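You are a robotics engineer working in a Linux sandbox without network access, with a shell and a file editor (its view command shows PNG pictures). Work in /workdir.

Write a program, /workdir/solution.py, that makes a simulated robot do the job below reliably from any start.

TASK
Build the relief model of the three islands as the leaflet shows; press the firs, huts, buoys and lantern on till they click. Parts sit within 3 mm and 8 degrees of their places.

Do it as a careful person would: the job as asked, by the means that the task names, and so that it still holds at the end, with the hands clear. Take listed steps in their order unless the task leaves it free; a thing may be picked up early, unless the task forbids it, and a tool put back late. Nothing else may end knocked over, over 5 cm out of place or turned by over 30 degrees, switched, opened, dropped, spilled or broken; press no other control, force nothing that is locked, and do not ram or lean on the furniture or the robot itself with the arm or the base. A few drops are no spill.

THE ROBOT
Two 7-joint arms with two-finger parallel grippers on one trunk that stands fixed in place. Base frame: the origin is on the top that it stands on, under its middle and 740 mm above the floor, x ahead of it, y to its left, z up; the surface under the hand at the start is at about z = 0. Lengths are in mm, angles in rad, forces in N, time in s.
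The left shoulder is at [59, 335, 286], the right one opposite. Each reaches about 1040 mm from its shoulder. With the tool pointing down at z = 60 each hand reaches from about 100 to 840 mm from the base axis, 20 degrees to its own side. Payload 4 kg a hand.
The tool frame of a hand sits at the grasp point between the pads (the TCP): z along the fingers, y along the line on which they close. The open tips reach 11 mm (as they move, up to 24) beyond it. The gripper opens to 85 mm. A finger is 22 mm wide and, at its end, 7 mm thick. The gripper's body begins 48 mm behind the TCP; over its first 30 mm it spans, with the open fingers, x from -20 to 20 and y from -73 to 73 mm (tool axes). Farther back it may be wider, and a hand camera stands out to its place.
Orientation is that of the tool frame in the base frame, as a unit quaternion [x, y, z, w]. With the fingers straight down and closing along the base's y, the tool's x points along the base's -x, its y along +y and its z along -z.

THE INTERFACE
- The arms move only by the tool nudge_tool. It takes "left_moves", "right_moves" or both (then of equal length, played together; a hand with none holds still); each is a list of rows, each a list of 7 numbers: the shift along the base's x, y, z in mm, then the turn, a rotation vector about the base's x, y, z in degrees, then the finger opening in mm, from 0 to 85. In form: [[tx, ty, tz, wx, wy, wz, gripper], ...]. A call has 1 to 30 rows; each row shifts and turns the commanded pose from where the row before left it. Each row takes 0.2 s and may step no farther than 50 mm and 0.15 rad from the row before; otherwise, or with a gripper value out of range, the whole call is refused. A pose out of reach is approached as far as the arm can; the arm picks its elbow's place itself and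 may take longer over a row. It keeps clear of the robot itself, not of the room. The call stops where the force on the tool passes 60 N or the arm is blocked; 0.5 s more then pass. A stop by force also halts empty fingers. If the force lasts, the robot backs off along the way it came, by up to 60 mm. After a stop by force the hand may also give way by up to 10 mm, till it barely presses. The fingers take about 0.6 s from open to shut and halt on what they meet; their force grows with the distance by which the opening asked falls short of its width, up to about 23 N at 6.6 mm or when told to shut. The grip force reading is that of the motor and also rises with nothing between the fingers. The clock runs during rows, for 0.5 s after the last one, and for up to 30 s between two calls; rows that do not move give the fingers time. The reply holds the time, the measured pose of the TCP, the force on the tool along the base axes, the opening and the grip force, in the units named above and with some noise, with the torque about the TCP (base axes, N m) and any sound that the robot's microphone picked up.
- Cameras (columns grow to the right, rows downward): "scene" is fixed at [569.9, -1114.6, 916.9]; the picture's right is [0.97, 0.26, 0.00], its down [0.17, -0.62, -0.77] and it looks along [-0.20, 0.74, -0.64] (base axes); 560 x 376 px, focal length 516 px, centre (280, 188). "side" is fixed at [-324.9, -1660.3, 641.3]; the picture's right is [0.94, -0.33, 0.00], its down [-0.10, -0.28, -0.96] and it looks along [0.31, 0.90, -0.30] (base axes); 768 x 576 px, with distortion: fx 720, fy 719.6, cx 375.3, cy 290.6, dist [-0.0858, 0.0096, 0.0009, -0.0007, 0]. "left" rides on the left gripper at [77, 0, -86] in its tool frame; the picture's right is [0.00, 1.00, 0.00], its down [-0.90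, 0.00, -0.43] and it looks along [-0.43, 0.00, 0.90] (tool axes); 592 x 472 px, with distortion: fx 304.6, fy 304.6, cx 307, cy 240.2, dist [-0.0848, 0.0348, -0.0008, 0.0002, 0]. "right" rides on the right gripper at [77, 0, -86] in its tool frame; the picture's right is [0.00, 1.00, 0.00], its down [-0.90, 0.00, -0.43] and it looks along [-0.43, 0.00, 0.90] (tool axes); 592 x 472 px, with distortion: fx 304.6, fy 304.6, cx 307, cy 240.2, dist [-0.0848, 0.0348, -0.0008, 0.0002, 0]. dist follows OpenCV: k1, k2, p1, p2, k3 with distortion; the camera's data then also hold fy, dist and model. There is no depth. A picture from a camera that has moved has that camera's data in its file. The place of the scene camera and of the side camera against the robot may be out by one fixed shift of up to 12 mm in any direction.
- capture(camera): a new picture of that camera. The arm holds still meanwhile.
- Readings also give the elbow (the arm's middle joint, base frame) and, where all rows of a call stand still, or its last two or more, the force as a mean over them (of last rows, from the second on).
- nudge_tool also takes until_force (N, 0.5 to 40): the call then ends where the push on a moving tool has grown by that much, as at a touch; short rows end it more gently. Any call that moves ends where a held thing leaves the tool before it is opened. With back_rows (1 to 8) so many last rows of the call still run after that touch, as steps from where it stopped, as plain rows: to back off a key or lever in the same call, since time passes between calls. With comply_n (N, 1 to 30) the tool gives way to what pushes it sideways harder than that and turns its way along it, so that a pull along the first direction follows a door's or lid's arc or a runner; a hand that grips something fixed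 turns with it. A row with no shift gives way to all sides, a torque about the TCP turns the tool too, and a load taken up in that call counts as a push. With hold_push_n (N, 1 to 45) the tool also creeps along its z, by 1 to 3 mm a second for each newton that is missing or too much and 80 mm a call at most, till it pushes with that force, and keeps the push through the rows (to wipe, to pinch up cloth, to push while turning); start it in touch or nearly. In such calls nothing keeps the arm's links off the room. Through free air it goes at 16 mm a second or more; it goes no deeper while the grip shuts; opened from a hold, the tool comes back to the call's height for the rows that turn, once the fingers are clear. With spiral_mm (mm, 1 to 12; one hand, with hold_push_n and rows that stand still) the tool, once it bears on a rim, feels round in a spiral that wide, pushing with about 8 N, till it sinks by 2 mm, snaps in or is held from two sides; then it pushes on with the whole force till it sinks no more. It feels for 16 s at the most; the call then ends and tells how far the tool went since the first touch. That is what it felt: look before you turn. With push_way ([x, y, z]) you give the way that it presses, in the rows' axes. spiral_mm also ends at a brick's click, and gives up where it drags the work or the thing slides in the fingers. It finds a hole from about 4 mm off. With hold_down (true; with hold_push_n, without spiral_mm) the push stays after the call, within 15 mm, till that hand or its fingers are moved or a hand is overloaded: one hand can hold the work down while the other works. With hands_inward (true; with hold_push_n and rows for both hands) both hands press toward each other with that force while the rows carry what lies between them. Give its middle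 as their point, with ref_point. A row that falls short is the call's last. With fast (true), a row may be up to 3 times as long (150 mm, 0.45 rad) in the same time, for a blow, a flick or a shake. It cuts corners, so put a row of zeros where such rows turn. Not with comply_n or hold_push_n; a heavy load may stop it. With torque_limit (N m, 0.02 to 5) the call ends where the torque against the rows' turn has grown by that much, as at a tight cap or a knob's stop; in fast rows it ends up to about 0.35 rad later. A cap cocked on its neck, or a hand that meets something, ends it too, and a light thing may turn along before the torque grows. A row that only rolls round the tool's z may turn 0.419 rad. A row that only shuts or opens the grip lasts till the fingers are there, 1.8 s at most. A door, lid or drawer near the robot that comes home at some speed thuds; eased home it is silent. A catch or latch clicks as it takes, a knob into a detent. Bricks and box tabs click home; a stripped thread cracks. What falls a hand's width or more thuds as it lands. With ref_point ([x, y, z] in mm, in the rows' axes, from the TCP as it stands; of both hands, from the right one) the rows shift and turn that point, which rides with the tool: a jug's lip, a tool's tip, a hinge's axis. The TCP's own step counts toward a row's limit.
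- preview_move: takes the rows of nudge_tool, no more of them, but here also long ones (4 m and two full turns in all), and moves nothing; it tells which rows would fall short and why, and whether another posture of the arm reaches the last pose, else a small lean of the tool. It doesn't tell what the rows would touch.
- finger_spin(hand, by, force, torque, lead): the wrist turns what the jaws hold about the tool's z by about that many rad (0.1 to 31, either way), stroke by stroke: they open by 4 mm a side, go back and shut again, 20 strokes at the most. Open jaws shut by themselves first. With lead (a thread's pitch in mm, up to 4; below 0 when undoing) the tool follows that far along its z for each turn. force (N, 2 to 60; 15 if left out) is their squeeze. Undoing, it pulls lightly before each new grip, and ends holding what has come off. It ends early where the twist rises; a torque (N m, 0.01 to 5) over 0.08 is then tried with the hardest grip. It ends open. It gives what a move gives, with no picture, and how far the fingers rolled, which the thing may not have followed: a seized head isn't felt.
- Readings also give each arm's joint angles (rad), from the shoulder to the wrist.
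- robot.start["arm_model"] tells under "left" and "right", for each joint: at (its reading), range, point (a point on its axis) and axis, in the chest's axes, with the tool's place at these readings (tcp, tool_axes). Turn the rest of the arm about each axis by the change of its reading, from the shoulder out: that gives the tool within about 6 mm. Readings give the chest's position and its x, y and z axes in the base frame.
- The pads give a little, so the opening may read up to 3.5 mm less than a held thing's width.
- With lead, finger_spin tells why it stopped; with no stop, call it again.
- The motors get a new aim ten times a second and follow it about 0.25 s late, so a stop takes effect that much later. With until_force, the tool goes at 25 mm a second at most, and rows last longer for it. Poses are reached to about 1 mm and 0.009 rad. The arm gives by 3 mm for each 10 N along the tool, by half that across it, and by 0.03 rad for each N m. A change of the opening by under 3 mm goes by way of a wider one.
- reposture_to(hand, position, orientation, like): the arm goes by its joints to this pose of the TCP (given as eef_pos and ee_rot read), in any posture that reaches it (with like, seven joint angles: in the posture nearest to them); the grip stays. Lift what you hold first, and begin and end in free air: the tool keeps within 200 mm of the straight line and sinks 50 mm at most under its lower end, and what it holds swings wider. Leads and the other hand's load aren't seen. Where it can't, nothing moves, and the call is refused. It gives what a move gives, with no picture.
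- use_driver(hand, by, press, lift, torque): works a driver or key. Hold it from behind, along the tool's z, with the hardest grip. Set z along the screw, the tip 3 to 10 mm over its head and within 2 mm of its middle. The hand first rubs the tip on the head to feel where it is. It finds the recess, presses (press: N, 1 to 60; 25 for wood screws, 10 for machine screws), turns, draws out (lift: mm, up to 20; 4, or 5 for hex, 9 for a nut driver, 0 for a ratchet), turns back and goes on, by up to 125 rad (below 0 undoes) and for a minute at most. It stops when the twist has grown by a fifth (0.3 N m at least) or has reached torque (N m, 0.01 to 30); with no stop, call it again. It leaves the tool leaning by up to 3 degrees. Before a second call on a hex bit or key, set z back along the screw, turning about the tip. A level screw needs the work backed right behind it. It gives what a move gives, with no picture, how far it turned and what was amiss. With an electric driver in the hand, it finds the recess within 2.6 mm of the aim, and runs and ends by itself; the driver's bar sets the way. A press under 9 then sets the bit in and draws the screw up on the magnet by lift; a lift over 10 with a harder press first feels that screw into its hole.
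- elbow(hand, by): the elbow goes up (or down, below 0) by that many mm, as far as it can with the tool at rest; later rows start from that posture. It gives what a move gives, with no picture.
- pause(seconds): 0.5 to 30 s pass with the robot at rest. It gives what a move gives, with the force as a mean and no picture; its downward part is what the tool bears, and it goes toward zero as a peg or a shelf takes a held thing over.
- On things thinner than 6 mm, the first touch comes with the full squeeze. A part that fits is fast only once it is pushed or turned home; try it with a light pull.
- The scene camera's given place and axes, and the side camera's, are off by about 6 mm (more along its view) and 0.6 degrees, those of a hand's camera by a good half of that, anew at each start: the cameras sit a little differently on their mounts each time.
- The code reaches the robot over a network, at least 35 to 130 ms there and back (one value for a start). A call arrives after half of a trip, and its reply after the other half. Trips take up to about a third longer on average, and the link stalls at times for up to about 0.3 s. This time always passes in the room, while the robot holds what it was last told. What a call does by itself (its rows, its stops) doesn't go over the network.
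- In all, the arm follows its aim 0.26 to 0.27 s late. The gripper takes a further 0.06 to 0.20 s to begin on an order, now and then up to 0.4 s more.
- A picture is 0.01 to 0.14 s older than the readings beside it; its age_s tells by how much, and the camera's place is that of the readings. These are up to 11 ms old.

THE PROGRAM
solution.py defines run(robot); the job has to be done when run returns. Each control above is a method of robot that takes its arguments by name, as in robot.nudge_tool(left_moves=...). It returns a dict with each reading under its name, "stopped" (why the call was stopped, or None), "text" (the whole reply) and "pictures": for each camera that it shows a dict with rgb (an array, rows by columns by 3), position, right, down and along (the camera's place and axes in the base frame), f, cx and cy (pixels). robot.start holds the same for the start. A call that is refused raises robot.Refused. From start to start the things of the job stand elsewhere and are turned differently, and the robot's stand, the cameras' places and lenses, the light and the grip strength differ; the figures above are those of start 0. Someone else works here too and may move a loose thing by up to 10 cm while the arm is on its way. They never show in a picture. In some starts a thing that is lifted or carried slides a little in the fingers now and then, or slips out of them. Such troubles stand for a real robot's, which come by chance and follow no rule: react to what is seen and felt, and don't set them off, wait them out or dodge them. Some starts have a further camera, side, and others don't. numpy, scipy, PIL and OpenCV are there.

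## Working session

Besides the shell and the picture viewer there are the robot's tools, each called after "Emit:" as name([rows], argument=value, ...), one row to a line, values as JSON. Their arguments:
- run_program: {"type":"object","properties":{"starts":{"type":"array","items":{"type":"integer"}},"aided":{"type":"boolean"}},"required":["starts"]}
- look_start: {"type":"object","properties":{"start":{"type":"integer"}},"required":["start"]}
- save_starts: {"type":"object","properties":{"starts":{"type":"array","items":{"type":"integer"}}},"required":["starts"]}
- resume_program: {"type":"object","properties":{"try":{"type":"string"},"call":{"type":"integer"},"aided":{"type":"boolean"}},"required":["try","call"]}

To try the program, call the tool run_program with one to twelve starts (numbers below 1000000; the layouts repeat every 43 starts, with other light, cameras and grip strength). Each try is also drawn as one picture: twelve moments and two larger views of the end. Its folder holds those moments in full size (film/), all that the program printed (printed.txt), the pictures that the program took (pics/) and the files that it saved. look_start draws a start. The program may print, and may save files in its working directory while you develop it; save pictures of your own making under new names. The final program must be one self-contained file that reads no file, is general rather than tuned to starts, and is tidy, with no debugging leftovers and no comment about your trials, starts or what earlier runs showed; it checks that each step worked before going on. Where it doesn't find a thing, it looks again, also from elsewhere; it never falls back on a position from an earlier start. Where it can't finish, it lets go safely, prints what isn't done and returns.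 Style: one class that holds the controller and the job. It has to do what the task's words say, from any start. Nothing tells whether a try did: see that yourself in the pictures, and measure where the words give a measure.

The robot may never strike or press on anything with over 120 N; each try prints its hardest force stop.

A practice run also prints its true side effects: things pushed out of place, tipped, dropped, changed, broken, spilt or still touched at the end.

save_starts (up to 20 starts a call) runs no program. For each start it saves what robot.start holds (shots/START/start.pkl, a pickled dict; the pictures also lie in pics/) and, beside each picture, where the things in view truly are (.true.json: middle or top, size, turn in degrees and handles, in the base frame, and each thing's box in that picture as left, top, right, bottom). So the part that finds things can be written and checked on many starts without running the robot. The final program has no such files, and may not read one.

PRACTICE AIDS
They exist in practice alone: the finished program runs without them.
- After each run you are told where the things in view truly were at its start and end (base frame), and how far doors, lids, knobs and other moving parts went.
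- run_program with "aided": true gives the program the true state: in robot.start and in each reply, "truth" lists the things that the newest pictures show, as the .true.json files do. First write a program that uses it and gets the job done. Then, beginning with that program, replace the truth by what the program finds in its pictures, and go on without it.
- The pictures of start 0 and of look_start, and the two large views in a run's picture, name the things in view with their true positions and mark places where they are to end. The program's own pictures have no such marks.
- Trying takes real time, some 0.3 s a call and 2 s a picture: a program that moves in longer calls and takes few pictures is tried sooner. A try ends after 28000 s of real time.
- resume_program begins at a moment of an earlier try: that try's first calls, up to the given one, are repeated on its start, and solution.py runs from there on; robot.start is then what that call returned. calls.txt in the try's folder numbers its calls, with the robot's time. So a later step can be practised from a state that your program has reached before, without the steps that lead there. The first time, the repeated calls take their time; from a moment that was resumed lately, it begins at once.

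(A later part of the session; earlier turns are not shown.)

```bash
cd /workdir; cat src/d_find.py
```

```text
# ---------------------------------------------------------------- finding things

# The least and greatest log(red / green), log(blue / green) and log brightness of key colours.
KEY_RANGES = {
    'table': ((0.19, -0.58, 4.0), (0.33, -0.32, 6.0)),
    'sea': ((-0.8, -0.08, 4.0), (-0.18, 0.3, 6.0)),
    'sand': ((-0.08, -0.52, 4.8), (0.19, -0.25, 6.0)),
    'meadow': ((-0.14, -1.25, 4.2), (0.07, -0.68, 5.3)),
    'forest': ((-0.55, -0.95, 3.9), (-0.15, -0.48, 4.9)),
    'hilltop': ((0.335, -0.62, 4.1), (0.48, -0.34, 4.95)),
    'rock': ((0.04, -0.29, 4.35), (0.21, -0.07, 5.2)),
    'fir': ((-0.55, -0.9, 3.0), (0.03, -0.38, 4.5)),
    'red': ((0.68, -0.8, 3.3), (1.5, -0.15, 5.0)),
    'yellow': ((0.14, -1.8, 3.8), (0.39, -0.92, 5.2)),
    'thatch': ((0.24, -1.05, 4.2), (0.41, -0.62, 5.1)),
    'slate': ((0.02, -0.3, 3.4), (0.23, 0.0, 4.6)),
    'orange': ((0.47, -1.6, 3.7), (0.82, -0.58, 5.1)),
    'purple': ((0.22, 0.05, 3.5), (0.62, 0.65, 5.1)),
}
BROKEN_KEYS = ('red', 'orange', 'purple')
SIGHT = 680.0


def colour_mask(view, key):
    if not hasattr(view, 'hues'):
        red, green, blue = cv2.split(np.log(cv2.GaussianBlur(view.image, (0, 0), 0.7) + 6))
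        view.hues = cv2.merge([red - green, blue - green, (red + green + blue) / 3])
    return (cv2.inRange(view.hues, *KEY_RANGES[key]) > 0) & (view.hidden == 0)


def blobs(view, key, within=True):
    """The pixels of each patch of a key colour; where bands or a cabin cut it, of each group."""
    mask = (colour_mask(view, key) & within).view(np.uint8)
    if key in BROKEN_KEYS:
        gap = int(4500 / view.pose[2, 3]) | 1
        mask = cv2.morphologyEx(mask, cv2.MORPH_OPEN, np.ones((2, 1)))
        labels, _ = ndimage.label(cv2.dilate(mask, np.ones((gap, gap))))
        labels *= mask
    else:
        labels, _ = ndimage.label(cv2.morphologyEx(mask, cv2.MORPH_OPEN, np.ones((3, 3))))
    for number, box in enumerate(ndimage.find_objects(labels), 1):
        rows, columns = np.nonzero(labels[box] == number)
        if len(rows) >= 10:
            yield np.c_[columns + box[1].start, rows + box[0].start]


def long_axis(points):
    """The heading in degrees along which the points spread most."""
    _, vectors = np.linalg.eigh(np.cov(points[:, :2].T))
    return np.degrees(np.arctan2(vectors[1, 1], vectors[0, 1]))


def pose_on_blob(view, shape, blob, yaw):
    """The upright pose, turned by yaw, whose key colour covers the blob; None if sizes differ."""
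    seen = cast(view, blob.mean(0), shape.middle[2])
    pose = frame(seen, yaw) @ frame(-shape.middle)
    for _ in range(3):
        drawn = (painted(view, [(shape, pose)]) == INK[shape.key] + 1) & (view.hidden == 0)
        if not 0.4 < drawn.sum() / len(blob) < 6.7:
            return None
        error = seen - cast(view, cv2.findNonZero(drawn.view(np.uint8)).mean(0)[0], shape.middle[2])
        if not np.isfinite(error).all():
            return None
        pose = shifted(pose, error)
        if np.linalg.norm(error) < 3:
            break
    return pose


def fit_resting(view, shape, pose):
    """Fits a part whose height and tilt are known."""
    reach = np.clip(1700 / distance(pose, view.pose), 4, 12)
    spread = (6, 6, 0.01, 0.01, 0.01, 0.01 if shape.turned and pose[2, 2] > 0.99 else 12)
    match = fit([view], shape, pose, spread, (reach, 0.6 * reach, 2.5, 2))
    if 0.2 < match.score < 0.7 and distance(match.pose, pose) > 2:
        match = fit([view], shape, match.pose, spread, (reach, 0.6 * reach, 2.5, 2))
    return match


def match_blob(view, shape, blob):
    """The matches of the shape, upright on the table, to a blob of its key colour."""
    points = cast(view, blob[::1 + len(blob) // 200], shape.middle[2])
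    if np.isfinite(points).all() and 0.12 < np.ptp(points, axis=0).max() / shape.size < 1.6:
        for turn in [0] if shape.turned else [0, 180]:
            pose = pose_on_blob(view, shape, blob, long_axis(points) + turn)
            if pose is not None:
                yield fit_resting(view, shape, pose)


def table_around(view, match):
    """The share of a match's surroundings that looks like the table."""
    inside = (match.edges.drawn > 0).view(np.uint8)
    around = cv2.dilate(inside, np.ones((15, 15))) > cv2.dilate(inside, np.ones((5, 5)))
    around &= view.hidden == 0
    return colour_mask(view, 'table')[around].mean() if around.any() else 0.0


def in_sight(view, shape, pose):
    pixels = project(view, apply(pose, shape.skin))
    return distance(pose, view.pose) < SIGHT and is_hidden(view.hidden, pixels).mean() < 0.45


def is_gone(view, shape, pose):
    """Whether the view shows nothing of the part's colour where it was."""
    if distance(pose, view.pose) > 0.7 * SIGHT or not in_sight(view, shape, pose):
        return False
    drawn = (painted(view, [(shape, pose)]) > 0) & (view.hidden == 0)
    return colour_mask(view, shape.key)[drawn].mean() < 0.03


def find_board(view, board):
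    """The pose at which the board's blue best covers the blue in the view, and how well."""
    cell = 6.0
    grid = lattice(np.arange(-100, 760, cell), np.arange(-1250, 850, cell), BOARD_TOP)
    pixels = project(view, grid)
    seen = sample(view.hidden, pixels, cv2.INTER_NEAREST, 1) == 0
    blue = seen * (sample(colour_mask(view, 'sea').astype(np.float32), pixels) * 2 - 1)
    above = Record(pose=frame((0, 0, 1e5), turn=DOWNWARD @ spin((0, 0, np.pi))), lens=np.zeros(5),
                   focal=np.full(2, 1e5 / cell), centre=np.full(2, 32.0))
    best = (-1.0, None)
    for yaw in range(0, 360, 5):
        drawn = paint(above, board, frame(yaw=yaw), np.zeros((65, 65), np.uint8))[::-1]
        water = (drawn == INK['sea'] + 1).astype(np.float32)
        land = np.where(drawn, drawn == INK['beach'] + 1, cv2.dilate(drawn, np.ones((7, 7))) > 0)
        pattern = (water / water.sum() - land / land.sum()).astype(np.float32) / 2
        _, score, _, (x, y) = cv2.minMaxLoc(cv2.matchTemplate(blue, pattern, cv2.TM_CCORR))
        if score > best[0]:
            best = (score, frame(grid[y + 32, x + 32] * (1, 1, 0), yaw))
    return best


def detect(view, shapes, explained):
    """All matches of the shapes, upright on the table, to patches that are not yet explained."""
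    table = cv2.blur(colour_mask(view, 'table').astype(np.float32), (25, 25))
    for key in sorted({shape.key for shape in shapes}):
        for blob in blobs(view, key):
            spot = cast(view, blob.mean(0), LAYER_HEIGHT)
            pixels = blob[:, 1], blob[:, 0]
            if (np.linalg.norm(spot - view.pose[:3, 3]) < SIGHT and table[pixels].max() > 0.25
                    and (explained[pixels] > 0).mean() < 0.7):
                for shape in shapes:
                    if shape.key == key:
                        yield from match_blob(view, shape, blob)


def expected_in(view, things):
    """How well the colour of each pixel is accounted for by the table and the things on it."""
    canvas, table = painted(view, things).astype(int), colour_mask(view, 'table')
    expected = table.astype(np.float32)
    for shift in ((0, 0), (2, 2), (2, -2), (-2, 2), (-2, -2)):
        inks = np.roll(canvas, shift, (0, 1))
        drawn = inks > 0
        expected[drawn] = np.maximum(expected[drawn], likeness(view.image[drawn], inks[drawn] - 1))
    return expected


def strays(view, shape, things):
    """The places where the view shows the shape's colour although none of the things has it."""
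    for blob in blobs(view, shape.key, expected_in(view, things) < 0.5):
        spot = cast(view, blob.mean(0), BOARD_TOP)
        reach = np.linalg.norm(spot - view.pose[:3, 3])
        if reach < SIGHT and 0.012 < len(blob) * (reach / view.focal[0] / shape.size) ** 2 < 1:
            yield spot


def guess_poses(views, shape, things, spot, count=10):
    """Poses near the spot, turned any way, in which the shape covers colours that are amiss.

    Many random poses are rated, and the best of them are improved by ever smaller random steps.
    """
    def rate(turns, places):
        matrices = turns.as_matrix().astype(np.float32).transpose(0, 2, 1)
        points = (dots.points - shape.middle).astype(np.float32) @ matrices
        places[:, 2] = np.maximum(places[:, 2], -points[..., 2].min(1))
        points += places[:, None]
        total = 0
        for view, maps in zip(views, evidence):
            pixels = project(view, points)
            toward = unit(view.pose[:3, 3] - places)
            area = np.maximum(turns.inv().apply(toward) @ dots.normals.T, 0)
            for ink, image in maps.items():
                own = dots.inks == ink
                total = total + (sample(image, pixels[:, own]) * area[:, own]).sum(1)
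        return total

    dots, evidence = shape.dots, []
    for view in views:
        expected = np.maximum(expected_in(view, things), 0.3)
        evidence.append({ink: ((likeness(view.image, ink) - expected) * (view.hidden == 0))
                         .astype(np.float32) for ink in set(dots.inks)})
    random = np.random.default_rng(0)
    turns = Rotation.from_quat(random.normal(size=(8000, 4)))
    places = spot + random.normal(size=(8000, 3)) * (10 + shape.size / 8)
    places[:, 2] = random.uniform(0, 75, 8000)
    kept = np.argsort(-rate(turns, places))[:80]
    for stride in np.geomspace(0.5, 0.04, 16):
        parents = np.repeat(kept, 12)
        steps = stride * random.normal(size=(len(parents), 6))
        steps[::12] = 0
        turns = Rotation.from_rotvec(steps[:, 3:]) * turns[parents]
        places = places[parents] + steps[:, :3] * shape.size / 4
        scores = rate(turns, places)
        kept = np.arange(0, len(parents), 12) + scores.reshape(-1, 12).argmax(1)
    poses = []
    for number in kept[np.argsort(-scores[kept])]:
        pose = frame(places[number], turn=turns[number].as_matrix()) @ frame(-shape.middle)
        axes = [2] if shape.turned else [0, 2]
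        if all(distance(pose, other) > 10 or np.abs(pose - other)[:3, axes].max() > 0.25
               for other in poses):
            poses.append(pose)
    return poses[:count]


def locate(views, shape, things, spot):
    """The best match of a part that lies near the spot in any way."""
    poses = guess_poses(views, shape, things, spot)
    poses += [pose @ frame(shape.middle, turn=spin(np.pi * axis)) @ frame(-shape.middle)
              for pose in poses[:2] for axis in np.eye(3)]
    spread = (5, 5, 5, 15, 15, 15)
    matches = [fit(views, shape, pose, spread, (8, 5, 3, 2)) for pose in poses]
    matches.sort(key=lambda match: -match.score)
    return best_of(fit(views, shape, match.pose, spread, (5, 3, 2, 2)) for match in matches[:4])
```

```bash
cd /workdir; cat src/e_arm.py src/f_plan.py
```

```text
# ---------------------------------------------------------------- arm and gripper

PAD_HALF = 11.0
CARRY_POSTURE = np.array([0, 0.1, 0, 1.65, 0, 1.39, 0])
DOWNWARD = np.diag([-1.0, 1.0, -1.0])
CAMERA_IN_TOOL = frame((76.64, 0, -86.2), turn=spin((0, -0.4437, 0)) @ spin((0, 0, np.pi / 2)))


def finger_tip(width):
    """How far the finger tips reach beyond the TCP at this opening."""
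    return np.sqrt(57.15 ** 2 - (width / 2 - 5.4) ** 2) - 32.6


def slab(low, high, profile):
    return np.array([(x, y, z) for x in (low, high) for y, z in profile], float)


def gripper_solids(width):
    """The corners of convex solids that make up the half of the hand with y above 0."""
    half, tip = width / 2, finger_tip(width)
    swing = 0.588 - np.arcsin((half - 5.4) / 57.15)
    knuckle_y, knuckle_z = 30.6 + 31.8 * np.cos(swing), -83.1 + 31.8 * np.sin(swing)
    return [
        slab(-PAD_HALF, PAD_HALF, [(half, tip), (half + 7, tip), (half + 15, tip - 30),
                                   (half + 22, tip - 42), (half, tip - 42)]),
        slab(-19, 19, [(half + 2, tip - 39), (half + 12, tip - 39), (half + 30, tip - 46),
                       (knuckle_y + 7, knuckle_z + 2), (knuckle_y + 4, knuckle_z - 9), (8, -80)]),
        slab(-20, 20, [(0, -50), (30, -50), (45, -90), (0, -90)]),
        slab(-55, 40, [(0, -78), (25, -78), (42, -95), (42, -300), (0, -300)]),
        slab(40, 99, [(0, -77), (17, -77), (17, -125), (0, -125)]),
        slab(20, 77, [(0, -128), (48, -128), (48, -165), (0, -165)]),
    ]


def make_hull(solids):
    """The corners and the bounding planes of convex solids and their mirror images in y."""
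    planes = [np.unique(ConvexHull(corners).equations.round(4), axis=0) for corners in solids]
    count, corners = max(map(len, planes)), np.vstack(solids)
    return Record(planes=np.array([np.resize(rows, (count, 4)) for rows in planes], np.float32),
                  corners=np.vstack([corners, corners * (1, -1, 1)]))


@lru_cache(maxsize=None)
def gripper_hull(width, skip=0):
    """The hull of the hand at a whole number of mm of opening, without its first solids."""
    return make_hull(gripper_solids(width)[skip:])


def make_load(shape, pose, width):
    """A part that sits at this pose in the tool's frame."""
    corners = apply(pose, shape.vertices)
    return Record(kind=shape.kind, shape=shape, pose=pose, width=width,
                  hull=make_hull([np.vstack([corners, corners * (1, -1, 1)])]))


def gap_to(hull, pose, points, most=40.0):
    """The least distance from the points to the hull at the pose, if it is under most."""
    local = apply(inverse(pose), points)
    local = local[((local > hull.corners.min(0) - most)
                   & (local < hull.corners.max(0) + most)).all(1)]
    local = np.c_[local, np.ones(len(local))].T.astype(np.float32)
    local[1] = np.abs(local[1])
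    return float((hull.planes @ local).max(1).min(initial=most))


def lowest_point(hulls, pose):
    return min((hull.corners @ pose[2, :3]).min() for hull in hulls) + pose[2, 3]


def make_arm(model, chest):
    axes = unit(np.array(model['axis'], float))
    cross = np.array([np.cross(np.eye(3), axis) for axis in axes])
    turn = Rotation.from_matrix(np.array(model['tool_axes']).T).as_matrix()
    points, tcp = np.array(model['point']) + chest, np.array(model['tcp']) + chest
    margins = [(0.1, -0.1)] * 3 + [(0.2, -0.03)] + [(0.1, -0.1)] * 3
    return Record(zero=np.array(model['at']), limits=np.array(model['range']) + margins, axes=axes,
                  cross=cross, points=points, tool=frame(tcp, turn=turn),
                  base=points[0] * (1, 1, 0), shoulder=np.array([*points[0, :2], points[1, 2]]),
                  lengths=np.linalg.norm(np.diff([*points[1::2], tcp], axis=0), axis=1))


def forward(arm, joints):
    """For rows of joint angles: the tool's pose, and a point and the axis of each joint."""
    turns = np.atleast_2d(joints) - arm.zero
    pose = np.tile(np.eye(4), (len(turns), 1, 1))
    points, axes = [], []
    for point, axis, cross, angle in zip(arm.points, arm.axes, arm.cross, turns.T):
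        points.append(pose[:, :3, :3] @ point + pose[:, :3, 3])
        axes.append(pose[:, :3, :3] @ axis)
        link = np.tile(np.eye(4), (len(turns), 1, 1))
        link[:, :3, :3] += (np.sin(angle)[:, None, None] * cross
                            + (1 - np.cos(angle))[:, None, None] * (cross @ cross))
        link[:, :3, 3] = point - link[:, :3, :3] @ point
        pose = pose @ link
    return pose @ arm.tool, np.stack(points, 1), np.stack(axes, 1)


def tool_at(arm, posture):
    return forward(arm, posture)[0][0]


def may_reach(arm, pose, slack):
    """Whether the wrist, for this pose of the tool, is neither too near nor too far."""
    upper, fore, hand = arm.lengths
    far, near = np.sqrt(upper ** 2 + fore ** 2 + 2 * upper * fore * np.cos(arm.limits[3]))
    span = np.linalg.norm(pose[:3, 3] - hand * pose[:3, 2] - arm.shoulder)
    return near + slack < span < far - slack / 2


def solve_joints(arm, poses, start=None):
    """Joint angles, elbow up, for each of the tool poses, and whether they reach it."""
    poses = np.array(poses)
    joints = planar_guess(arm, poses) if start is None else np.atleast_2d(start)
    low, high = arm.limits.T
    ease = np.array([1, 1, 0.6, 1, 0.8, 1, 1])
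    for _ in range(25):
        joints = np.clip(joints, low, high)
        reached, points, axes = forward(arm, joints)
        error = np.c_[(poses[:, :3, 3] - reached[:, :3, 3]) / 300,
                      spin_vector(poses[:, :3, :3] @ reached[:, :3, :3].transpose(0, 2, 1))]
        solved = np.abs(error).max(1) < 1e-3
        if solved.all():
            break
        slope = np.concatenate([np.cross(axes, reached[:, None, :3, 3] - points) / 300, axes], 2)
        slope *= ease[:, None]
        normal = slope.transpose(0, 2, 1) @ slope + 1e-3 * np.eye(6)
        step = (slope @ np.linalg.solve(normal, error[..., None]))[..., 0] * ease
        joints = joints + step / np.maximum(np.abs(step).max(1, keepdims=True) / 0.4, 1)
    return joints, solved


def planar_guess(arm, poses):
    """Joint angles that keep the arm in the upright plane through its wrist."""
    upper, fore, hand = arm.lengths
    wrist = poses[:, :3, 3] - hand * poses[:, :3, 2] - arm.shoulder
    span, out = np.linalg.norm(wrist, axis=1), np.hypot(wrist[:, 0], wrist[:, 1])
    joints = np.zeros((len(poses), 7))
    joints[:, 0] = np.arctan2(wrist[:, 1], wrist[:, 0]) * np.sign(arm.axes[0, 2])
    bend = (span ** 2 - upper ** 2 - fore ** 2) / (2 * upper * fore)
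    joints[:, 3] = np.arccos(np.clip(bend, -1, 1))
    joints[:, 1] = np.arctan2(out, wrist[:, 2]) - np.arctan2(fore * np.sin(joints[:, 3]),
                                                             upper + fore * np.cos(joints[:, 3]))
    lean = np.arctan2((poses[:, :2, 2] * wrist[:, :2]).sum(1) / out, poses[:, 2, 2])
    joints[:, 5] = lean % (2 * np.pi) - joints[:, 1] - joints[:, 3]
    reached, _, axes = forward(arm, joints)
    have, want = reached[:, :3, 0], poses[:, :3, 0]
    joints[:, 6] = np.arctan2((np.cross(have, want) * axes[:, 6]).sum(1), (have * want).sum(1))
    return joints


def ways_between(arm, start, end):
    """Lists of postures that lead from one posture to another, the most direct first."""
    def drawn_in(posture, share):
        return posture + share * (CARRY_POSTURE - posture) * (0, 1, 1, 1, 1, 1, 0)

    def lifted(posture, rise):
        joints, solved = solve_joints(arm, [shifted(tool_at(arm, posture), rise * UP)], posture)
        return joints[0] if solved[0] else drawn_in(posture, rise / 300)

    yield [start, end]
    for share in (0.2, 0.4):
        yield [start, drawn_in((start + end) / 2, share), end]
    for share in (0.2, 0.5, 1):
        yield [start, drawn_in(start, share), drawn_in(end, share), end]
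    for rise in (60, 130):
        first, last = lifted(start, rise), lifted(end, rise)
        yield [start, first, last, end]
        yield [start, first, drawn_in(first, 0.8), drawn_in(last, 0.8), last, end]


def arm_balls(arm, joints):
    """Centres along the arm's links, from its foot to its wrist; each stands for a ball."""
    tool, points, _ = forward(arm, joints)
    foot = points[:, 0] * (1, 1, 0)
    shoulder = foot + points[:, 1] * UP
    flange = tool[:, :3, 3] - 110 * tool[:, :3, 2]
    links = ((foot, shoulder, 8), (shoulder, points[:, 3], 9), (points[:, 3], points[:, 5], 7),
             (points[:, 5], flange, 5))
    return np.hstack([np.linspace(a, b, count + 1, axis=1)[:, 1:] for a, b, count in links])


def hide_fingers(view, tool, width):
    for corners in gripper_solids(width)[:3]:
        for side in (1, -1):
            pixels = project(view, apply(tool, corners * (1, side, 1)))
            cv2.fillConvexPoly(view.hidden, cv2.convexHull(pixels.round().astype(np.int32)), 1)


# ---------------------------------------------------------------- grasps and room

WIDE_OPEN = 85.0
TIP_GAP = 2.0
PITCHES = (0, 15, -15, 30, -30, 45, -45)
ROLLS = (0, 10, -10, 22, -22, 35, -35)
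CELL = 5.0
TABLE = lattice(np.arange(-150, 850, CELL), np.arange(-1400, 1000, CELL), 0)
STANDS_FROM = 430.0


def pinch(outline, x, heading):
    """Where pads at x that close across the heading meet an outline, and how far apart."""
    place = frame((x, 0, 0), heading)
    local = apply(inverse(place), ring(subdivided(outline, 1.0), 0))
    across = local[np.abs(local[:, 0]) < PAD_HALF, 1]
    return place @ frame((0, (across.max() + across.min()) / 2, 0)), np.ptp(across)


def make_grasps(shape):
    """The ways to hold an upright part, as poses of the tool in its frame, the best first."""
    if shape.turned:
        seats = [(np.eye(4), 2 * shape.high[0], 0.0)]
    else:
        seats, length = [], shape.high[0] - shape.low[0]
        for offset in (0, -6, 6, -12, 12, -18, 18, -26, 26):
            if abs(offset) < 0.28 * length:
                place, width = min((pinch(shape.outline, shape.middle[0] + offset, heading)
                                    for heading in range(-16, 17, 2)), key=lambda seat: seat[1])
                seats += [(place @ frame(yaw=flip), width, abs(offset) / 12) for flip in (0, 180)]
    grasps = []
    for place, width, cost in seats:
        tip = finger_tip(width)
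        pad = lattice(np.linspace(-PAD_HALF, PAD_HALF, 12), np.linspace(tip - 22, tip, 12), 0)
        for pitch in PITCHES:
            turn = spin((0, np.radians(pitch), 0)) @ DOWNWARD
            points = pad.reshape(-1, 3)[:, (0, 2, 1)] @ turn.T
            height = TIP_GAP - points[:, 2].min()
            touching = points[points[:, 2] + height < LAYER_HEIGHT]
            pose = place @ frame((-touching[:, 0].mean(), 0, height), turn=turn)
            if gap_to(gripper_hull(round(width), 2), pose, shape.skin) > 5:
                total = cost + abs(pitch) / 10
                grasps.append(Record(pose=pose, width=width, cost=total, outlook=total))
    return sorted(grasps, key=lambda grasp: grasp.cost)


def pad_seats(points, size):
    """Where pads that close along y hold a cloud of points firmly.

    Yields the TCP, the opening and how far the finger tips reach over the faces that they press.
    """
    x, y, z = points.T
    for offset in np.arange(-8, 9) * max(size / 18, 2.5):
        inner, outer = np.abs(x - offset) < PAD_HALF - 2.5, np.abs(x - offset) < PAD_HALF + 1
        if not inner.any():
            continue
        depths = z[outer].min() + np.arange(0, 33, 1.5)
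        above = z <= depths[:, None]
        high, widest = (np.where(above & strip, y, -1e3).max(1) for strip in (inner, outer))
        low, lowest = (np.where(above & strip, y, 1e3).min(1) for strip in (inner, outer))
        for tip in range(2, len(depths) - 1):
            width = widest[tip + 1] - lowest[tip + 1]
            reach = 1.5 * (high[:tip] - low[:tip] > width - 1.5).sum()
            if 3 <= reach <= 10.5 and 9 < width < WIDE_OPEN - 9:
                yield ((offset, (high[tip] + low[tip]) / 2, depths[tip] - finger_tip(width)),
                       width, reach)


def loose_grasps(shape, pose):
    """The ways to hold a part that lies anyhow, in order of how well they can set it upright."""
    middle = apply(pose, shape.middle)
    points = apply(pose, np.unique(shape.edges.points.round(1), axis=0)) - middle
    ahead = pose[:3, 2 if shape.turned or abs(pose[2, 0]) > 0.8 else 0]
    grasps = []
    for heading, roll, pitch in product(range(0, 360, 15), ROLLS, PITCHES + (60, 70)):
        turn = Rotation.from_euler('ZXY', (np.degrees(np.arctan2(ahead[1], ahead[0])) + heading,
                                           roll, pitch), degrees=True).as_matrix() @ DOWNWARD
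        across = np.abs(turn[:, 1] @ pose[:3, :3]).clip(0, 1)
        skew = np.degrees(np.arcsin(across[2]) if shape.turned else np.arccos(across.max()))
        if skew > (14 if shape.turned else 32):
            continue
        for tcp, width, reach in pad_seats(points @ turn, shape.size):
            tool = frame(middle + turn @ tcp, turn=turn)
            if lowest_point([gripper_hull(round(width + spare)) for spare in (0, 9)], tool) > 1.5:
                lever = np.linalg.norm((tool[:2, 3] + finger_tip(width) * turn[:2, 2] - middle[:2]))
                grasp = Record(pose=inverse(pose) @ tool, width=width)
                grasp.cost = (skew / 8 + abs(roll) / 12 + abs(pitch) / 30 + lever / 25
                              + max(9 - reach, 0) / 2.5)
                grasp.outlook = grasp.cost + min((cost for cost, _ in releases(shape, grasp)),
                                                 default=np.inf)
                grasps.append(grasp)
    return [grasp for grasp in sorted(grasps, key=lambda grasp: grasp.outlook)
            if gap_to(gripper_hull(round(grasp.width), 1), grasp.pose, shape.skin) > 3]


def releases(shape, grasp):
    """Poses, with costs, in which a held part can be let go on the table, as upright as may be.

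    Where the hand is in the way, the part leans or hangs a little and falls into place.
    """
    safe = 70 if shape.kind in OUTLINES else 20 if shape.turned else 35
    hulls = [gripper_hull(round(min(grasp.width + spare, WIDE_OPEN))) for spare in (0, 16)]
    x, y, z = unit(np.cross(UP, grasp.pose[:3, 2]) + (1e-6, 0, 0))
    cross = np.array([(0, -z, y), (z, 0, -x), (-y, x, 0)])
    for lean in range(0, int(min(185 - tilt_of(grasp.pose), 101)), 10):
        angle = np.radians(lean)
        turn = np.eye(3) + np.sin(angle) * cross + (1 - np.cos(angle)) * cross @ cross
        foot = shape.vertices[np.argmin(shape.vertices @ turn[2])]
        pose = frame(foot * (1, 1, 0) - turn @ foot, turn=turn)
        drop = max(1.5 - lowest_point(hulls, pose @ grasp.pose), 0)
        if drop < 8:
            slope = max(120 - lean - tilt_of(grasp.pose), 0) / 20
            yield lean / 12 + 5 * (lean > safe) + drop / 2 + slope, shifted(pose, drop * UP)


def turned_copies(pose, count=24):
    return [pose @ frame(yaw=yaw) for yaw in np.arange(count) * 360 / count]


def look_poses(base, target, reach, slant):
    """Tool poses, with costs, whose camera sees the target from that far and past the fingers."""
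    sight = CAMERA_IN_TOOL[:3, 3] + reach * unit(np.array([-slant, 0, 1]))
    across = np.cross(unit((target - base) * (1, 1, 0)), UP)
    for lean, yaw in product((0, 15, -15, 30, -30, 45), range(0, 360, 30)):
        turn = spin(across * np.radians(lean)) @ frame(yaw=yaw)[:3, :3] @ DOWNWARD
        yield abs(lean) / 10, frame(target - turn @ sight, turn=turn)


def bare_table(view, known):
    """The cells of the table that the view shows bare, or hidden only by the known pixels."""
    clean = ndimage.binary_opening(colour_mask(view, 'table') | known, np.ones((3, 3)))
    labels, _ = ndimage.label(clean)
    wide = (np.bincount(labels.ravel()) > 2500)[labels] & clean
    near = np.linalg.norm(TABLE - view.pose[:3, 3], axis=-1) < SIGHT
    return near & (sample(wide.view(np.uint8), project(view, TABLE), cv2.INTER_NEAREST) > 0)


def at_cell(values, point):
    """The value for a point in a map of the table; 0 beyond the map."""
    cell = (point - TABLE[0, 0])[None, None, :2] / CELL
    return sample(values, cell, cv2.INTER_NEAREST)[0, 0]


def overlap(part, other):
    """Whether two sightings claim the same piece of the table."""
    if np.linalg.norm((part.middle - other.middle)[:2]) > 150:
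        return False
    hulls = [cv2.convexHull(apply(each.pose, each.shape.vertices)[:, :2].astype(np.float32))
             for each in (part, other)]
    return cv2.intersectConvexConvex(*hulls)[0] > 0.25 * min(map(cv2.contourArea, hulls))


def unknown_things(free):
    """Points that cover whatever may stand where the table has not been seen bare.

    Small things are low. Large ones at the back are leaflet stands, which rise toward the wall.
    """
    taken = ndimage.binary_opening(~free, np.ones((2, 2)))
    rim = TABLE[taken & ~ndimage.binary_erosion(taken, iterations=6, border_value=1)]
    points = [rim + z * UP for z in (10, 20, 30)]
    large = ndimage.binary_opening(taken & (TABLE[..., 0] > STANDS_FROM), np.ones((15, 15)))
    rows = np.flatnonzero(large.any(1))
    fronts = np.full(len(free), np.inf)
    fronts[rows] = TABLE[rows, large[rows].argmax(1), 0]
    for depth in range(0, 141, 10):
        spread = 2 * int((10 + 0.3 * depth) / CELL) + 1
        edge = ndimage.minimum_filter1d(fronts, spread) + depth
        for back in range(0, 160 - depth, 10):
            shows = ndimage.maximum_filter1d(edge, 5) > edge + back if back else np.isfinite(edge)
            points.append(ring(np.c_[edge + back, TABLE[:, 0, 1]][shows], 20 + 1.9 * depth))
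    return np.vstack(points)


def column(at, radius, height):
    return np.vstack([ring(circle(radius) + at[:2], z) for z in np.arange(10, height, 15)])


# The foot of the camera's post between the arms, its crossbar and the post, which leans back.
TRUNK = np.vstack([column((0, 0), 52, 60)] + [column((x, 0), 25, 135) for x in range(-90, 61, 30)]
                  + [ring(circle(22, -0.25 * (z - 130)), z) for z in range(130, 800, 20)])
```

```bash
cd /workdir; sed -n 1,480p src/g_builder.py
```

```text
# ---------------------------------------------------------------- the robot and its job

LINK_RADIUS = 50.0
ARM_BERTH = 78.0
HOVER = 75.0
CLEARING = 22.0
ATTEMPTS = 14


class ReliefBuilder:
    """Controls the robot and builds the model.

    A setback raises RuntimeError and is followed by another attempt at the step.
    """

    def __init__(self, robot):
        self.robot = robot
        self.setbacks = (RuntimeError, robot.Refused)
        self.reading = robot.start
        self.sounds = ''
        self.arms = [self.set_up_arm(hand) for hand in ('right', 'left')]
        self.working = self.arms[0]
        self.shapes = {kind: make_part(kind) for kind in dict.fromkeys(step[0] for step in STEPS)}
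        self.grasps = {kind: make_grasps(shape) for kind, shape in self.shapes.items()}
        self.board_shape, self.peg_shape = make_board()
        self.board = None
        self.steps = [make_step(*step) for step in STEPS]
        self.parts = []
        self.last_seen = {}
        self.bare = np.zeros(TABLE.shape[:2], bool)
        self.unknown = None

    def set_up_arm(self, hand):
        arm = make_arm(self.reading['arm_model'][hand], np.array(self.reading['chest position']))
        arm.hand = hand
        arm.aim, arm.opening, arm.load = self.tool(arm), WIDE_OPEN, None
        arm.mount, arm.calibrated, arm.parked = CAMERA_IN_TOOL, False, False
        arm.gains, arm.biases = [], []
        arm.errand, arm.shunned = None, []
        return arm

    # ------------------------------------------------------------ readings and plain moves

    def tool(self, arm):
        turn = Rotation.from_quat(self.reading[arm.hand + '_ee_rot']).as_matrix()
        return frame(self.reading[arm.hand + '_eef_pos'], turn=turn)

    def joints(self, arm):
        return np.array(self.reading[arm.hand + '_joint angles'])

    def width(self, arm):
        return float(np.clip(self.reading[arm.hand + '_width'], 0, WIDE_OPEN))

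    def take_reply(self, arm, reply, aim):
        """Notes a move's reply and tells whether the move ran to its end."""
        self.reading = reply
        self.sounds += ''.join(line for line in reply['text'].splitlines() if 'heard' in line)
        arm.aim = self.tool(arm) if reply['stopped'] else aim
        if arm.load and self.width(arm) < 0.4 * arm.load.width:
            load, arm.load, arm.errand = arm.load, None, None
            self.last_seen[load.kind] = arm.aim[:3, 3]
            raise RuntimeError(f'the {load.kind} left the fingers')
        return not reply['stopped']

    def follow(self, arm, poses, **options):
        """Takes the tool through the poses, one in each row; tells whether it got to the last."""
        for first in range(0, len(poses), 30):
            way = [arm.aim, *poses[first:first + 30]]
            rows = [np.r_[(b - a)[:3, 3], np.degrees(spin_vector(b[:3, :3] @ a[:3, :3].T)),
                          arm.opening].tolist() for a, b in zip(way, way[1:])]
            reply = self.robot.nudge_tool(**{arm.hand + '_moves': rows}, **options)
            if not self.take_reply(arm, reply, way[-1]):
                return False
        return True

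    def glide(self, arm, goal, step=30.0, **options):
        return self.follow(arm, between(arm.aim, goal, step), **options)

    def advance(self, arm, shift, force):
        """Shifts the tool, slowly at first and at last, till it meets that force."""
        length = np.linalg.norm(shift)
        slow = min(8 / length, 0.4)
        shares = np.r_[np.linspace(0, slow, 5)[1:-1],
                       np.linspace(slow, 1 - slow, int((1 - 2 * slow) * length / 4) + 2),
                       np.linspace(1 - slow, 1, 5)[1:]]
        return self.follow(arm, [shifted(arm.aim, share * shift) for share in shares],
                           until_force=force)

    def push_down(self, arm, force, **options):
        self.follow(arm, [arm.aim] * 4, hold_push_n=force, push_way=[0, 0, -1], **options)
        arm.aim = self.tool(arm)

    def grip(self, arm, opening):
        opening = float(np.clip(opening, 0, WIDE_OPEN))
        if abs(opening - arm.opening) > 1:
            arm.opening = opening
            self.follow(arm, [arm.aim] * 2)

    def jump(self, arm, goal, joints):
        """Moves the arm by its joints."""
        reply = self.robot.reposture_to(
            hand=arm.hand, position=goal[:3, 3].tolist(), like=joints.tolist(),
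            orientation=Rotation.from_matrix(goal[:3, :3]).as_quat().tolist())
        if not self.take_reply(arm, reply, goal):
            raise RuntimeError(f'the {arm.hand} arm was stopped on its way')

    # ------------------------------------------------------------ keeping clear of things

    def built(self, board):
        return [(self.shapes[step.kind], board @ step.seat) for step in self.steps if step.done]

    def known_things(self, without=None):
        """The shape and pose of the board and of each part that has been seen."""
        loose = [(part.shape, part.pose) for part in self.parts if part is not without]
        if self.board is None:
            return loose
        return [(self.board_shape, self.board), (self.peg_shape, self.board),
                *self.built(self.board), *loose]

    def room_for(self, arm, without=None, planned=False):
        """Points on all that the arm has to keep clear of, the other arm and the x of the wall.

        In a planned room the other arm is taken to be parked.
        """
        if self.unknown is None:
            self.unknown = unknown_things(self.bare)
        other, = (each for each in self.arms if each is not arm)
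        joints = self.parking_posture(other) if planned else self.joints(other)
        hand = apply(tool_at(other, joints), [(0, 0, -20), (0, 0, -70), (50, 0, -110)])
        points = np.vstack([apply(pose, shape.skin) for shape, pose in self.known_things(without)]
                           + [self.unknown, TRUNK, column(arm.base, LINK_RADIUS, 330)])
        return Record(points=points, high=cKDTree(points[points[:, 2] > 35]),
                      other=cKDTree(np.vstack([arm_balls(other, joints)[0], hand])),
                      wall=TABLE[0, self.bare.sum(0) > 20, 0].max(initial=640))

    def link_gaps(self, arm, joints, room):
        balls = arm_balls(arm, joints)[:, 11:]
        gaps = np.min([room.high.query(balls, distance_upper_bound=150)[0], balls[..., 2],
                       room.other.query(balls)[0] - ARM_BERTH, room.wall - balls[..., 0]], axis=0)
        return gaps.min(1) - LINK_RADIUS

    def hand_gap(self, tool, hulls, room, standing=False):
        """The gap between the hulls of a hand and the room.

        For a hand that is standing on something, whatever is lower than its tips doesn't count.
        """
        lowest = lowest_point(hulls, tool)
        near = np.abs(room.points - tool[:3, 3] + 110 * tool[:3, 2]).max(1) < 240
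        points = room.points[near & (room.points[:, 2] > lowest - (1 if standing else 40))]
        camera = apply(tool, CAMERA_IN_TOOL[:3, 3])
        return min(np.inf if standing and lowest > 1 else lowest, room.wall - 30 - camera[0],
                   *(gap_to(hull, tool, points) for hull in hulls),
                   gap_to(hulls[0], tool, room.other.data, ARM_BERTH + 40) - ARM_BERTH)

    def hulls(self, arm):
        """The hulls of the hand as it is now, and of its load."""
        return [gripper_hull(round(self.width(arm)))] + ([arm.load.hull] if arm.load else [])

    def way_margin(self, arm, postures, room):
        """How safe the way through the postures is: infinite if it is roomy, below 0 if blocked.

        Near its ends a way needs little more room than there is at these ends.
        """
        path = np.vstack([np.linspace(a, b, int(np.abs(b - a).max() / 0.06) + 2)
                          for a, b in zip(postures, postures[1:])])
        tools = forward(arm, path)[0]
        gaps = np.minimum(self.link_gaps(arm, path, room),
                          [self.hand_gap(tool, self.hulls(arm), room) for tool in tools])
        gone = np.cumsum([0, *np.linalg.norm(np.diff(tools[:, :3, 3], axis=0), axis=1)])
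        wanted = np.minimum(gaps[0] + 0.2 * gone, gaps[-1] + 0.2 * (gone[-1] - gone))
        wanted = np.minimum(0.8 * wanted - 3, 25)
        return np.inf if (gaps >= wanted).all() else (gaps - np.minimum(wanted, 0.4 * wanted)).min()

    def travel(self, arm, goal, joints):
        """Takes the arm to the goal by the most direct way that is clear."""
        room, best, way = self.room_for(arm), 0, None
        for option in ways_between(arm, self.joints(arm), joints):
            margin = self.way_margin(arm, option, room)
            if margin > best:
                best, way = margin, option
            if margin == np.inf:
                break
        if way is None:
            raise RuntimeError(f'the {arm.hand} arm has no clear way')
        stops = np.vstack([np.linspace(a, b, int(abs(b[0] - a[0]) / 1.2) + 2)[1:]
                           for a, b in zip(way, way[1:])])
        arm.parked = False
        for posture in stops[:-1]:
            self.jump(arm, tool_at(arm, posture), posture)
        self.jump(arm, goal, joints)

    def clear_height(self, arm, tool, room):
        """The least height of the tool at which the hand and its load pass over things."""
        hulls = self.hulls(arm)
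        tool = shifted(tool, (16 - lowest_point(hulls, tool)) * UP)
        while tool[2, 3] < 260:
            gap = self.hand_gap(tool, hulls, room)
            if gap > 11:
                return tool[2, 3]
            tool = shifted(tool, max(12 - gap, 5) * UP)
        return np.inf

    def low_way(self, arm, goal, joints):
        """Tool poses that take the load toward the goal, low over the table; or None."""
        room, start = self.room_for(arm), self.joints(arm)
        span = (goal - arm.aim)[:3, 3]
        best, way = np.inf, None
        for bulge in (0, 60, -60, 120, -120, 200, -200):
            count = max((np.linalg.norm(span) + 2 * abs(bulge)) / 20,
                        np.abs(joints - start).max() / 0.08)
            shares = np.linspace(0, 1, int(count) + 2)[:, None]
            postures = start + shares * (joints - start)
            tools = forward(arm, postures)[0]
            tools[:, :3, 3] += ((1 - shares) * (arm.aim - tools[0])[:3, 3]
                                + bulge * np.sin(np.pi * shares) * unit(np.cross(span, UP)))
            heights = np.array([self.clear_height(arm, tool, room) for tool in tools])
            heights[[0, -1]] = np.maximum(heights[[0, -1]], (arm.aim[2, 3], goal[2, 3]))
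            tools[:, 2, 3] = heights = ndimage.maximum_filter1d(heights, 5)
            if heights.sum() < best:
                postures, solved = solve_joints(arm, tools, postures)
                if solved.all() and self.link_gaps(arm, postures, room).min() > 5:
                    best, way = heights.sum(), tools
        return way

    def carry(self, arm, station):
        """Takes the load to above the station; low where that can be done, as it might fall."""
        way = self.low_way(arm, station.above, station.joints)
        if way is None:
            self.glide(arm, shifted(arm.aim, max(100 - arm.aim[2, 3], 0) * UP))
            self.travel(arm, station.above, station.joints)
            return
        way = [arm.aim, way[0], *way, way[-1], station.above]
        if not self.follow(arm, [pose for a, b in zip(way, way[1:]) for pose in between(a, b)]):
            raise RuntimeError(f'the {arm.hand} arm was stopped on its way')

    def parking_posture(self, arm):
        """The arm swung out to its own side, high over the table."""
        posture = CARRY_POSTURE.copy()
        posture[0] = np.sign(arm.base[1] * arm.axes[0, 2]) * np.pi / 2
        posture[6] = np.clip(self.joints(arm)[6], -2.5, 2.5)
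        return posture

    def park(self, arm):
        if not arm.parked:
            posture = self.parking_posture(arm)
            self.travel(arm, tool_at(arm, posture), posture)
            arm.parked = True

    def work_with(self, arm):
        for other in self.arms:
            if other is not arm:
                self.park(other)
        self.working = arm

    # ------------------------------------------------------------ looking

    def look(self, arm, picture=None):
        """A view from the hand's camera."""
        picture = picture or self.robot.capture(camera=arm.hand)['pictures'][arm.hand]
        gain = table_gain(picture['rgb'])
        arm.gains += [] if gain is None else [gain]
        usual = np.median(arm.gains or [np.ones(3)], axis=0)
        exposure = 1 if gain is None else np.clip((gain / usual).mean(), 0.87, 1.15)
        view = make_view(picture, usual * exposure)
        tool = view.pose @ inverse(CAMERA_IN_TOOL)
        arm.biases.append(tool[:3, 3] - self.tool(arm)[:3, 3])
        view.tool = shifted(tool, -np.median(arm.biases, axis=0))
        view.pose = view.tool @ arm.mount
        hide_fingers(view, view.tool, self.width(arm))
        return view

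    def look_at(self, target, reach, arms=None, heading=None, slant=0.2):
        """Brings a camera over the target and returns its view; None if no arm gets there."""
        options, rooms = [], {}
        for arm in arms or self.arms:
            rooms[arm.hand] = self.room_for(arm, planned=True)
            costs, poses = zip(*look_poses(arm.base, target, reach, slant))
            for cost, pose, posture, solved in zip(costs, poses, *solve_joints(arm, poses)):
                cost += 0.3 * abs(posture[6] - self.joints(arm)[6]) + 3 * (arm is not self.working)
                if heading is not None:
                    cost += abs((heading_of(pose) - heading + 180) % 360 - 180) / 15
                options += [(cost, arm, pose, posture)] if solved else []
        for _, arm, pose, posture in sorted(options, key=lambda option: option[0]):
            if (self.hand_gap(pose, [gripper_hull(WIDE_OPEN)], rooms[arm.hand]) > 30
                    and self.link_gaps(arm, posture, rooms[arm.hand])[0] > 20):
                try:
                    self.work_with(arm)
                    self.grip(arm, WIDE_OPEN)
                    self.travel(arm, pose, posture)
                except self.setbacks:
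                    continue
                return self.look(arm)
        return None

    def match_board(self, view, pose, spread, reaches):
        view = covered(view, [(self.peg_shape, pose), *self.built(pose)])
        return fit([view], self.board_shape, pose, spread, reaches)

    def track_board(self, view):
        """Updates the board's pose from a view of a calibrated camera; tells whether it could."""
        flat = (4, 4, 0.01, 0.01, 0.01, 2)
        match = self.match_board(view, self.board, flat, (8, 4, 2.5, 2))
        if match.score < 0.5:
            match = self.match_board(view, find_board(view, self.board_shape)[1], flat,
                                     (20, 14, 8, 4, 2.5, 2))
        self.debug('board', match.score, match.share, (match.pose - self.board)[:2, 3], heading_of(match.pose) - heading_of(self.board))
        if match.score >= 0.5:
            self.board = match.pose
        return match.score >= 0.5

    def locate_board(self):
        """Finds the board roughly, in the first pictures or else by looking along the table."""
        pictures = self.robot.start['pictures']
        views = [self.look(arm, pictures[arm.hand]) for arm in self.arms]
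        for name in sorted(pictures.keys() - {arm.hand for arm in self.arms}):
            gain = table_gain(pictures[name]['rgb'])
            views += [] if gain is None else [make_view(pictures[name], gain)]
        for y in (-150, 150, -450, 450, -750, -300, 0, -600, 300, 0):
            score, pose = max((find_board(view, self.board_shape) for view in views if view),
                              key=lambda found: found[0])
            if score > 0.38:
                self.board = pose
                return
            views.append(self.look_at(np.array([300.0, y, 0]), 400))
        raise RuntimeError('the board was not found')

    def find_board_again(self):
        for heading in (0, 120, 240):
            view = self.look_at(self.board[:3, 3], 380, self.calibrated_arms(), heading)
            if view and self.track_board(view):
                return

    def calibrated_arms(self):
        return [arm for arm in self.arms if arm.calibrated]

    def calibrate(self, arm):
        """Finds how the hand's camera sits, from views of the board from several sides."""
        loose = (5, 5, 4, 0.6, 0.6, 2)
        sightings = []
        first = heading_of(self.tool(arm))
        for turn, reach in ((0, 370), (90, 290), (180, 330), (270, 270), (45, 300), (225, 350),
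                            (135, 380), (315, 340)):
            view = self.look_at(self.board[:3, 3], reach, [arm], first + turn)
            if view is None:
                continue
            match = self.match_board(view, self.board, loose, (10, 6, 4, 2.5, 2))
            if match.score < 0.5:
                match = self.match_board(view, find_board(view, self.board_shape)[1], loose,
                                         (16, 10, 6, 4, 2.5, 2))
            if match.score < 0.5:
                continue
            self.board = frame(match.pose[:3, 3] * (1, 1, 0), heading_of(match.pose))
            sightings = sightings[-3:] + [(view, match.edges)]
            if len(sightings) == 4:
                views, edges = zip(*sightings)
                board, mount, error = solve_mount(edges, self.board, arm.mount)
                if error < 0.5:
                    self.board, arm.mount, arm.calibrated = board, mount, True
                    for view in views:
                        view.pose = view.tool @ mount
                        self.take_stock(view)
                    return
        raise RuntimeError(f'the {arm.hand} camera could not be calibrated')

    # ------------------------------------------------------------ the loose parts

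    def is_on_board(self, point):
        return (np.abs(apply(inverse(self.board), point)[:2]) < np.array(BOARD_SIZE) / 2).all()

    def note_part(self, match, quality, astray=False):
        """Lists a part, unless a better sighting claims its place.

        A part is astray if it doesn't stand upright on the table.
        """
        found = Record(kind=match.shape.kind, shape=match.shape, pose=match.pose, astray=astray,
                       middle=apply(match.pose, match.shape.middle), quality=quality)
        rivals = [part for part in self.parts if overlap(part, found)
                  and (part.shape.key == found.shape.key or not (part.astray or astray))]
        if all(quality > part.quality for part in rivals):
            self.drop_parts(rivals)
            self.parts.append(found)

    def drop_parts(self, parts):
        self.last_seen.update((part.kind, part.middle) for part in parts)
        self.parts = [part for part in self.parts if not any(part is other for other in parts)]

    def take_stock(self, view, least=0.5):
        """Updates the list of upright parts and the map of the bare table from a view."""
        self.drop_parts([part for part in self.parts if is_gone(view, part.shape, part.pose)])
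        matches = [fit_resting(view, part.shape, part.pose) for part in self.parts
                   if not part.astray and in_sight(view, part.shape, part.pose)]
        explained = covered(view, [(self.board_shape, self.board)] + [
            (match.shape, match.pose) for match in matches if match.score > 0.75]).hidden
        wanted = dict.fromkeys(step.kind for step in self.steps if not step.done)
        matches += detect(view, [self.shapes[kind] for kind in wanted], explained)
        for match in matches:
            quality = (match.score * min(match.share / 0.7, 1)
                       - np.linalg.norm(match.middle - view.pose[:3, 3]) / 2500)
            if (match.score > least and quality > 0.4 and not self.is_on_board(match.middle)
                    and table_around(view, match) > 0.4):
                self.note_part(match, quality)
        self.bare |= bare_table(view, covered(view, self.known_things()).hidden > view.hidden)
        self.unknown = None

    def survey(self):
        """Looks over the table around the board."""
        for y, x in ((-320, 140), (-320, 460), (0, 460), (320, 460), (320, 140), (0, 100)):
            view = self.look_at(np.array([x, self.board[1, 3] + y, 0]), 390)
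            if view:
                self.take_stock(view)

    def parts_for(self, step):
        """The surest parts of the step's kind, as many as are needed, and how many are missing."""
        needed = sum(other.kind == step.kind and not other.done for other in self.steps)
        parts = sorted((part for part in self.parts if part.kind == step.kind),
                       key=lambda part: -part.quality)[:needed]
        return parts, needed - len(parts)

    def examine(self, step, spot):
        """Looks at a spot from three sides, and lists the step's part if it lies there anyhow."""
        shape, views = self.shapes[step.kind], []
        first = heading_of(self.tool(self.working))
        for turn, reach in product((0, 120, 240), (190 + shape.size / 3, 280, 340)):
            if len(views) <= turn // 120:
                view = self.look_at(spot, reach, self.calibrated_arms(), first + turn, slant=0.45)
                views += [view] if view else []
        if len(views) < 2:
            return
        match = locate(views, shape, self.known_things(), spot)
        self.debug('examine', spot, match.score, match.share, match.middle, tilt_of(match.pose))
        if match.score > 0.45:
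            astray = tilt_of(match.pose) > 8 or match.middle[2] > shape.middle[2] + 3
            if not astray:
                match.pose = (frame(match.middle * (1, 1, 0), heading_of(match.pose))
                              @ frame(-shape.middle * (1, 1, 0)))
            self.note_part(match, 1.0, astray)

    def search(self, step):
        """Looks for a missing part from ever more places, first where it was last seen."""
        around = self.last_seen.get(step.kind, self.board[:3, 3]) * (1, 1, 0)
        spots = lattice((60, 300, 540), self.board[1, 3] + np.arange(-600, 601, 240), 0)
        spots = sorted(spots.reshape(-1, 3), key=lambda spot: np.linalg.norm(spot - around))
        open_table = ndimage.uniform_filter(self.bare.astype(float), 15)
        examined, missing = [], self.parts_for(step)[1]
        for number, spot in enumerate([around] * 3 + spots):
            view = self.look_at(spot, 320, heading=heading_of(self.tool(self.working)) + 120 * (0 < number < 3))
            if view is None:
                continue
            if self.working.calibrated and self.is_on_board(spot):
                self.track_board(view)
            self.take_stock(view, least=0.75)
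            for stray in sorted(strays(view, self.shapes[step.kind], self.known_things()),
                                key=lambda stray: np.linalg.norm(stray - around)):
                if (self.parts_for(step)[1] >= missing and at_cell(open_table, stray) > 0.5
                        and all(np.linalg.norm(stray - other) > 35 for other in examined)):
                    examined.append(stray)
                    self.examine(step, stray)
            if self.parts_for(step)[1] < missing:
                return

    # ------------------------------------------------------------ planning

    def reachable(self, arm, tools, rise, room, slack):
        """The numbers of the tool poses that the arm reaches, with its postures higher by rise."""
        numbers = [number for number, tool in enumerate(tools) if may_reach(arm, tool, 2 * slack)]
        if not numbers:
            return []
        joints, solved = solve_joints(arm, [shifted(tools[number], height * UP)
                                            for height in (0, rise) for number in numbers])
        solved &= self.link_gaps(arm, joints, room) > 5 + slack
        solved &= np.abs(joints[:, 6]) < arm.limits[6, 1] - 0.05 * slack
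        return [(numbers[k], joints[len(numbers) + k])
                for k in np.flatnonzero(solved.reshape(2, -1).all(0))]

    def station(self, arm, poses, grasp, room, rise, roll, costs=None, slack=3.0):
        """Of the poses of a part, the one where the arm best holds it with the grasp, or None.

        The arm also has to reach the pose that is higher by rise. It should roll its wrist little
```

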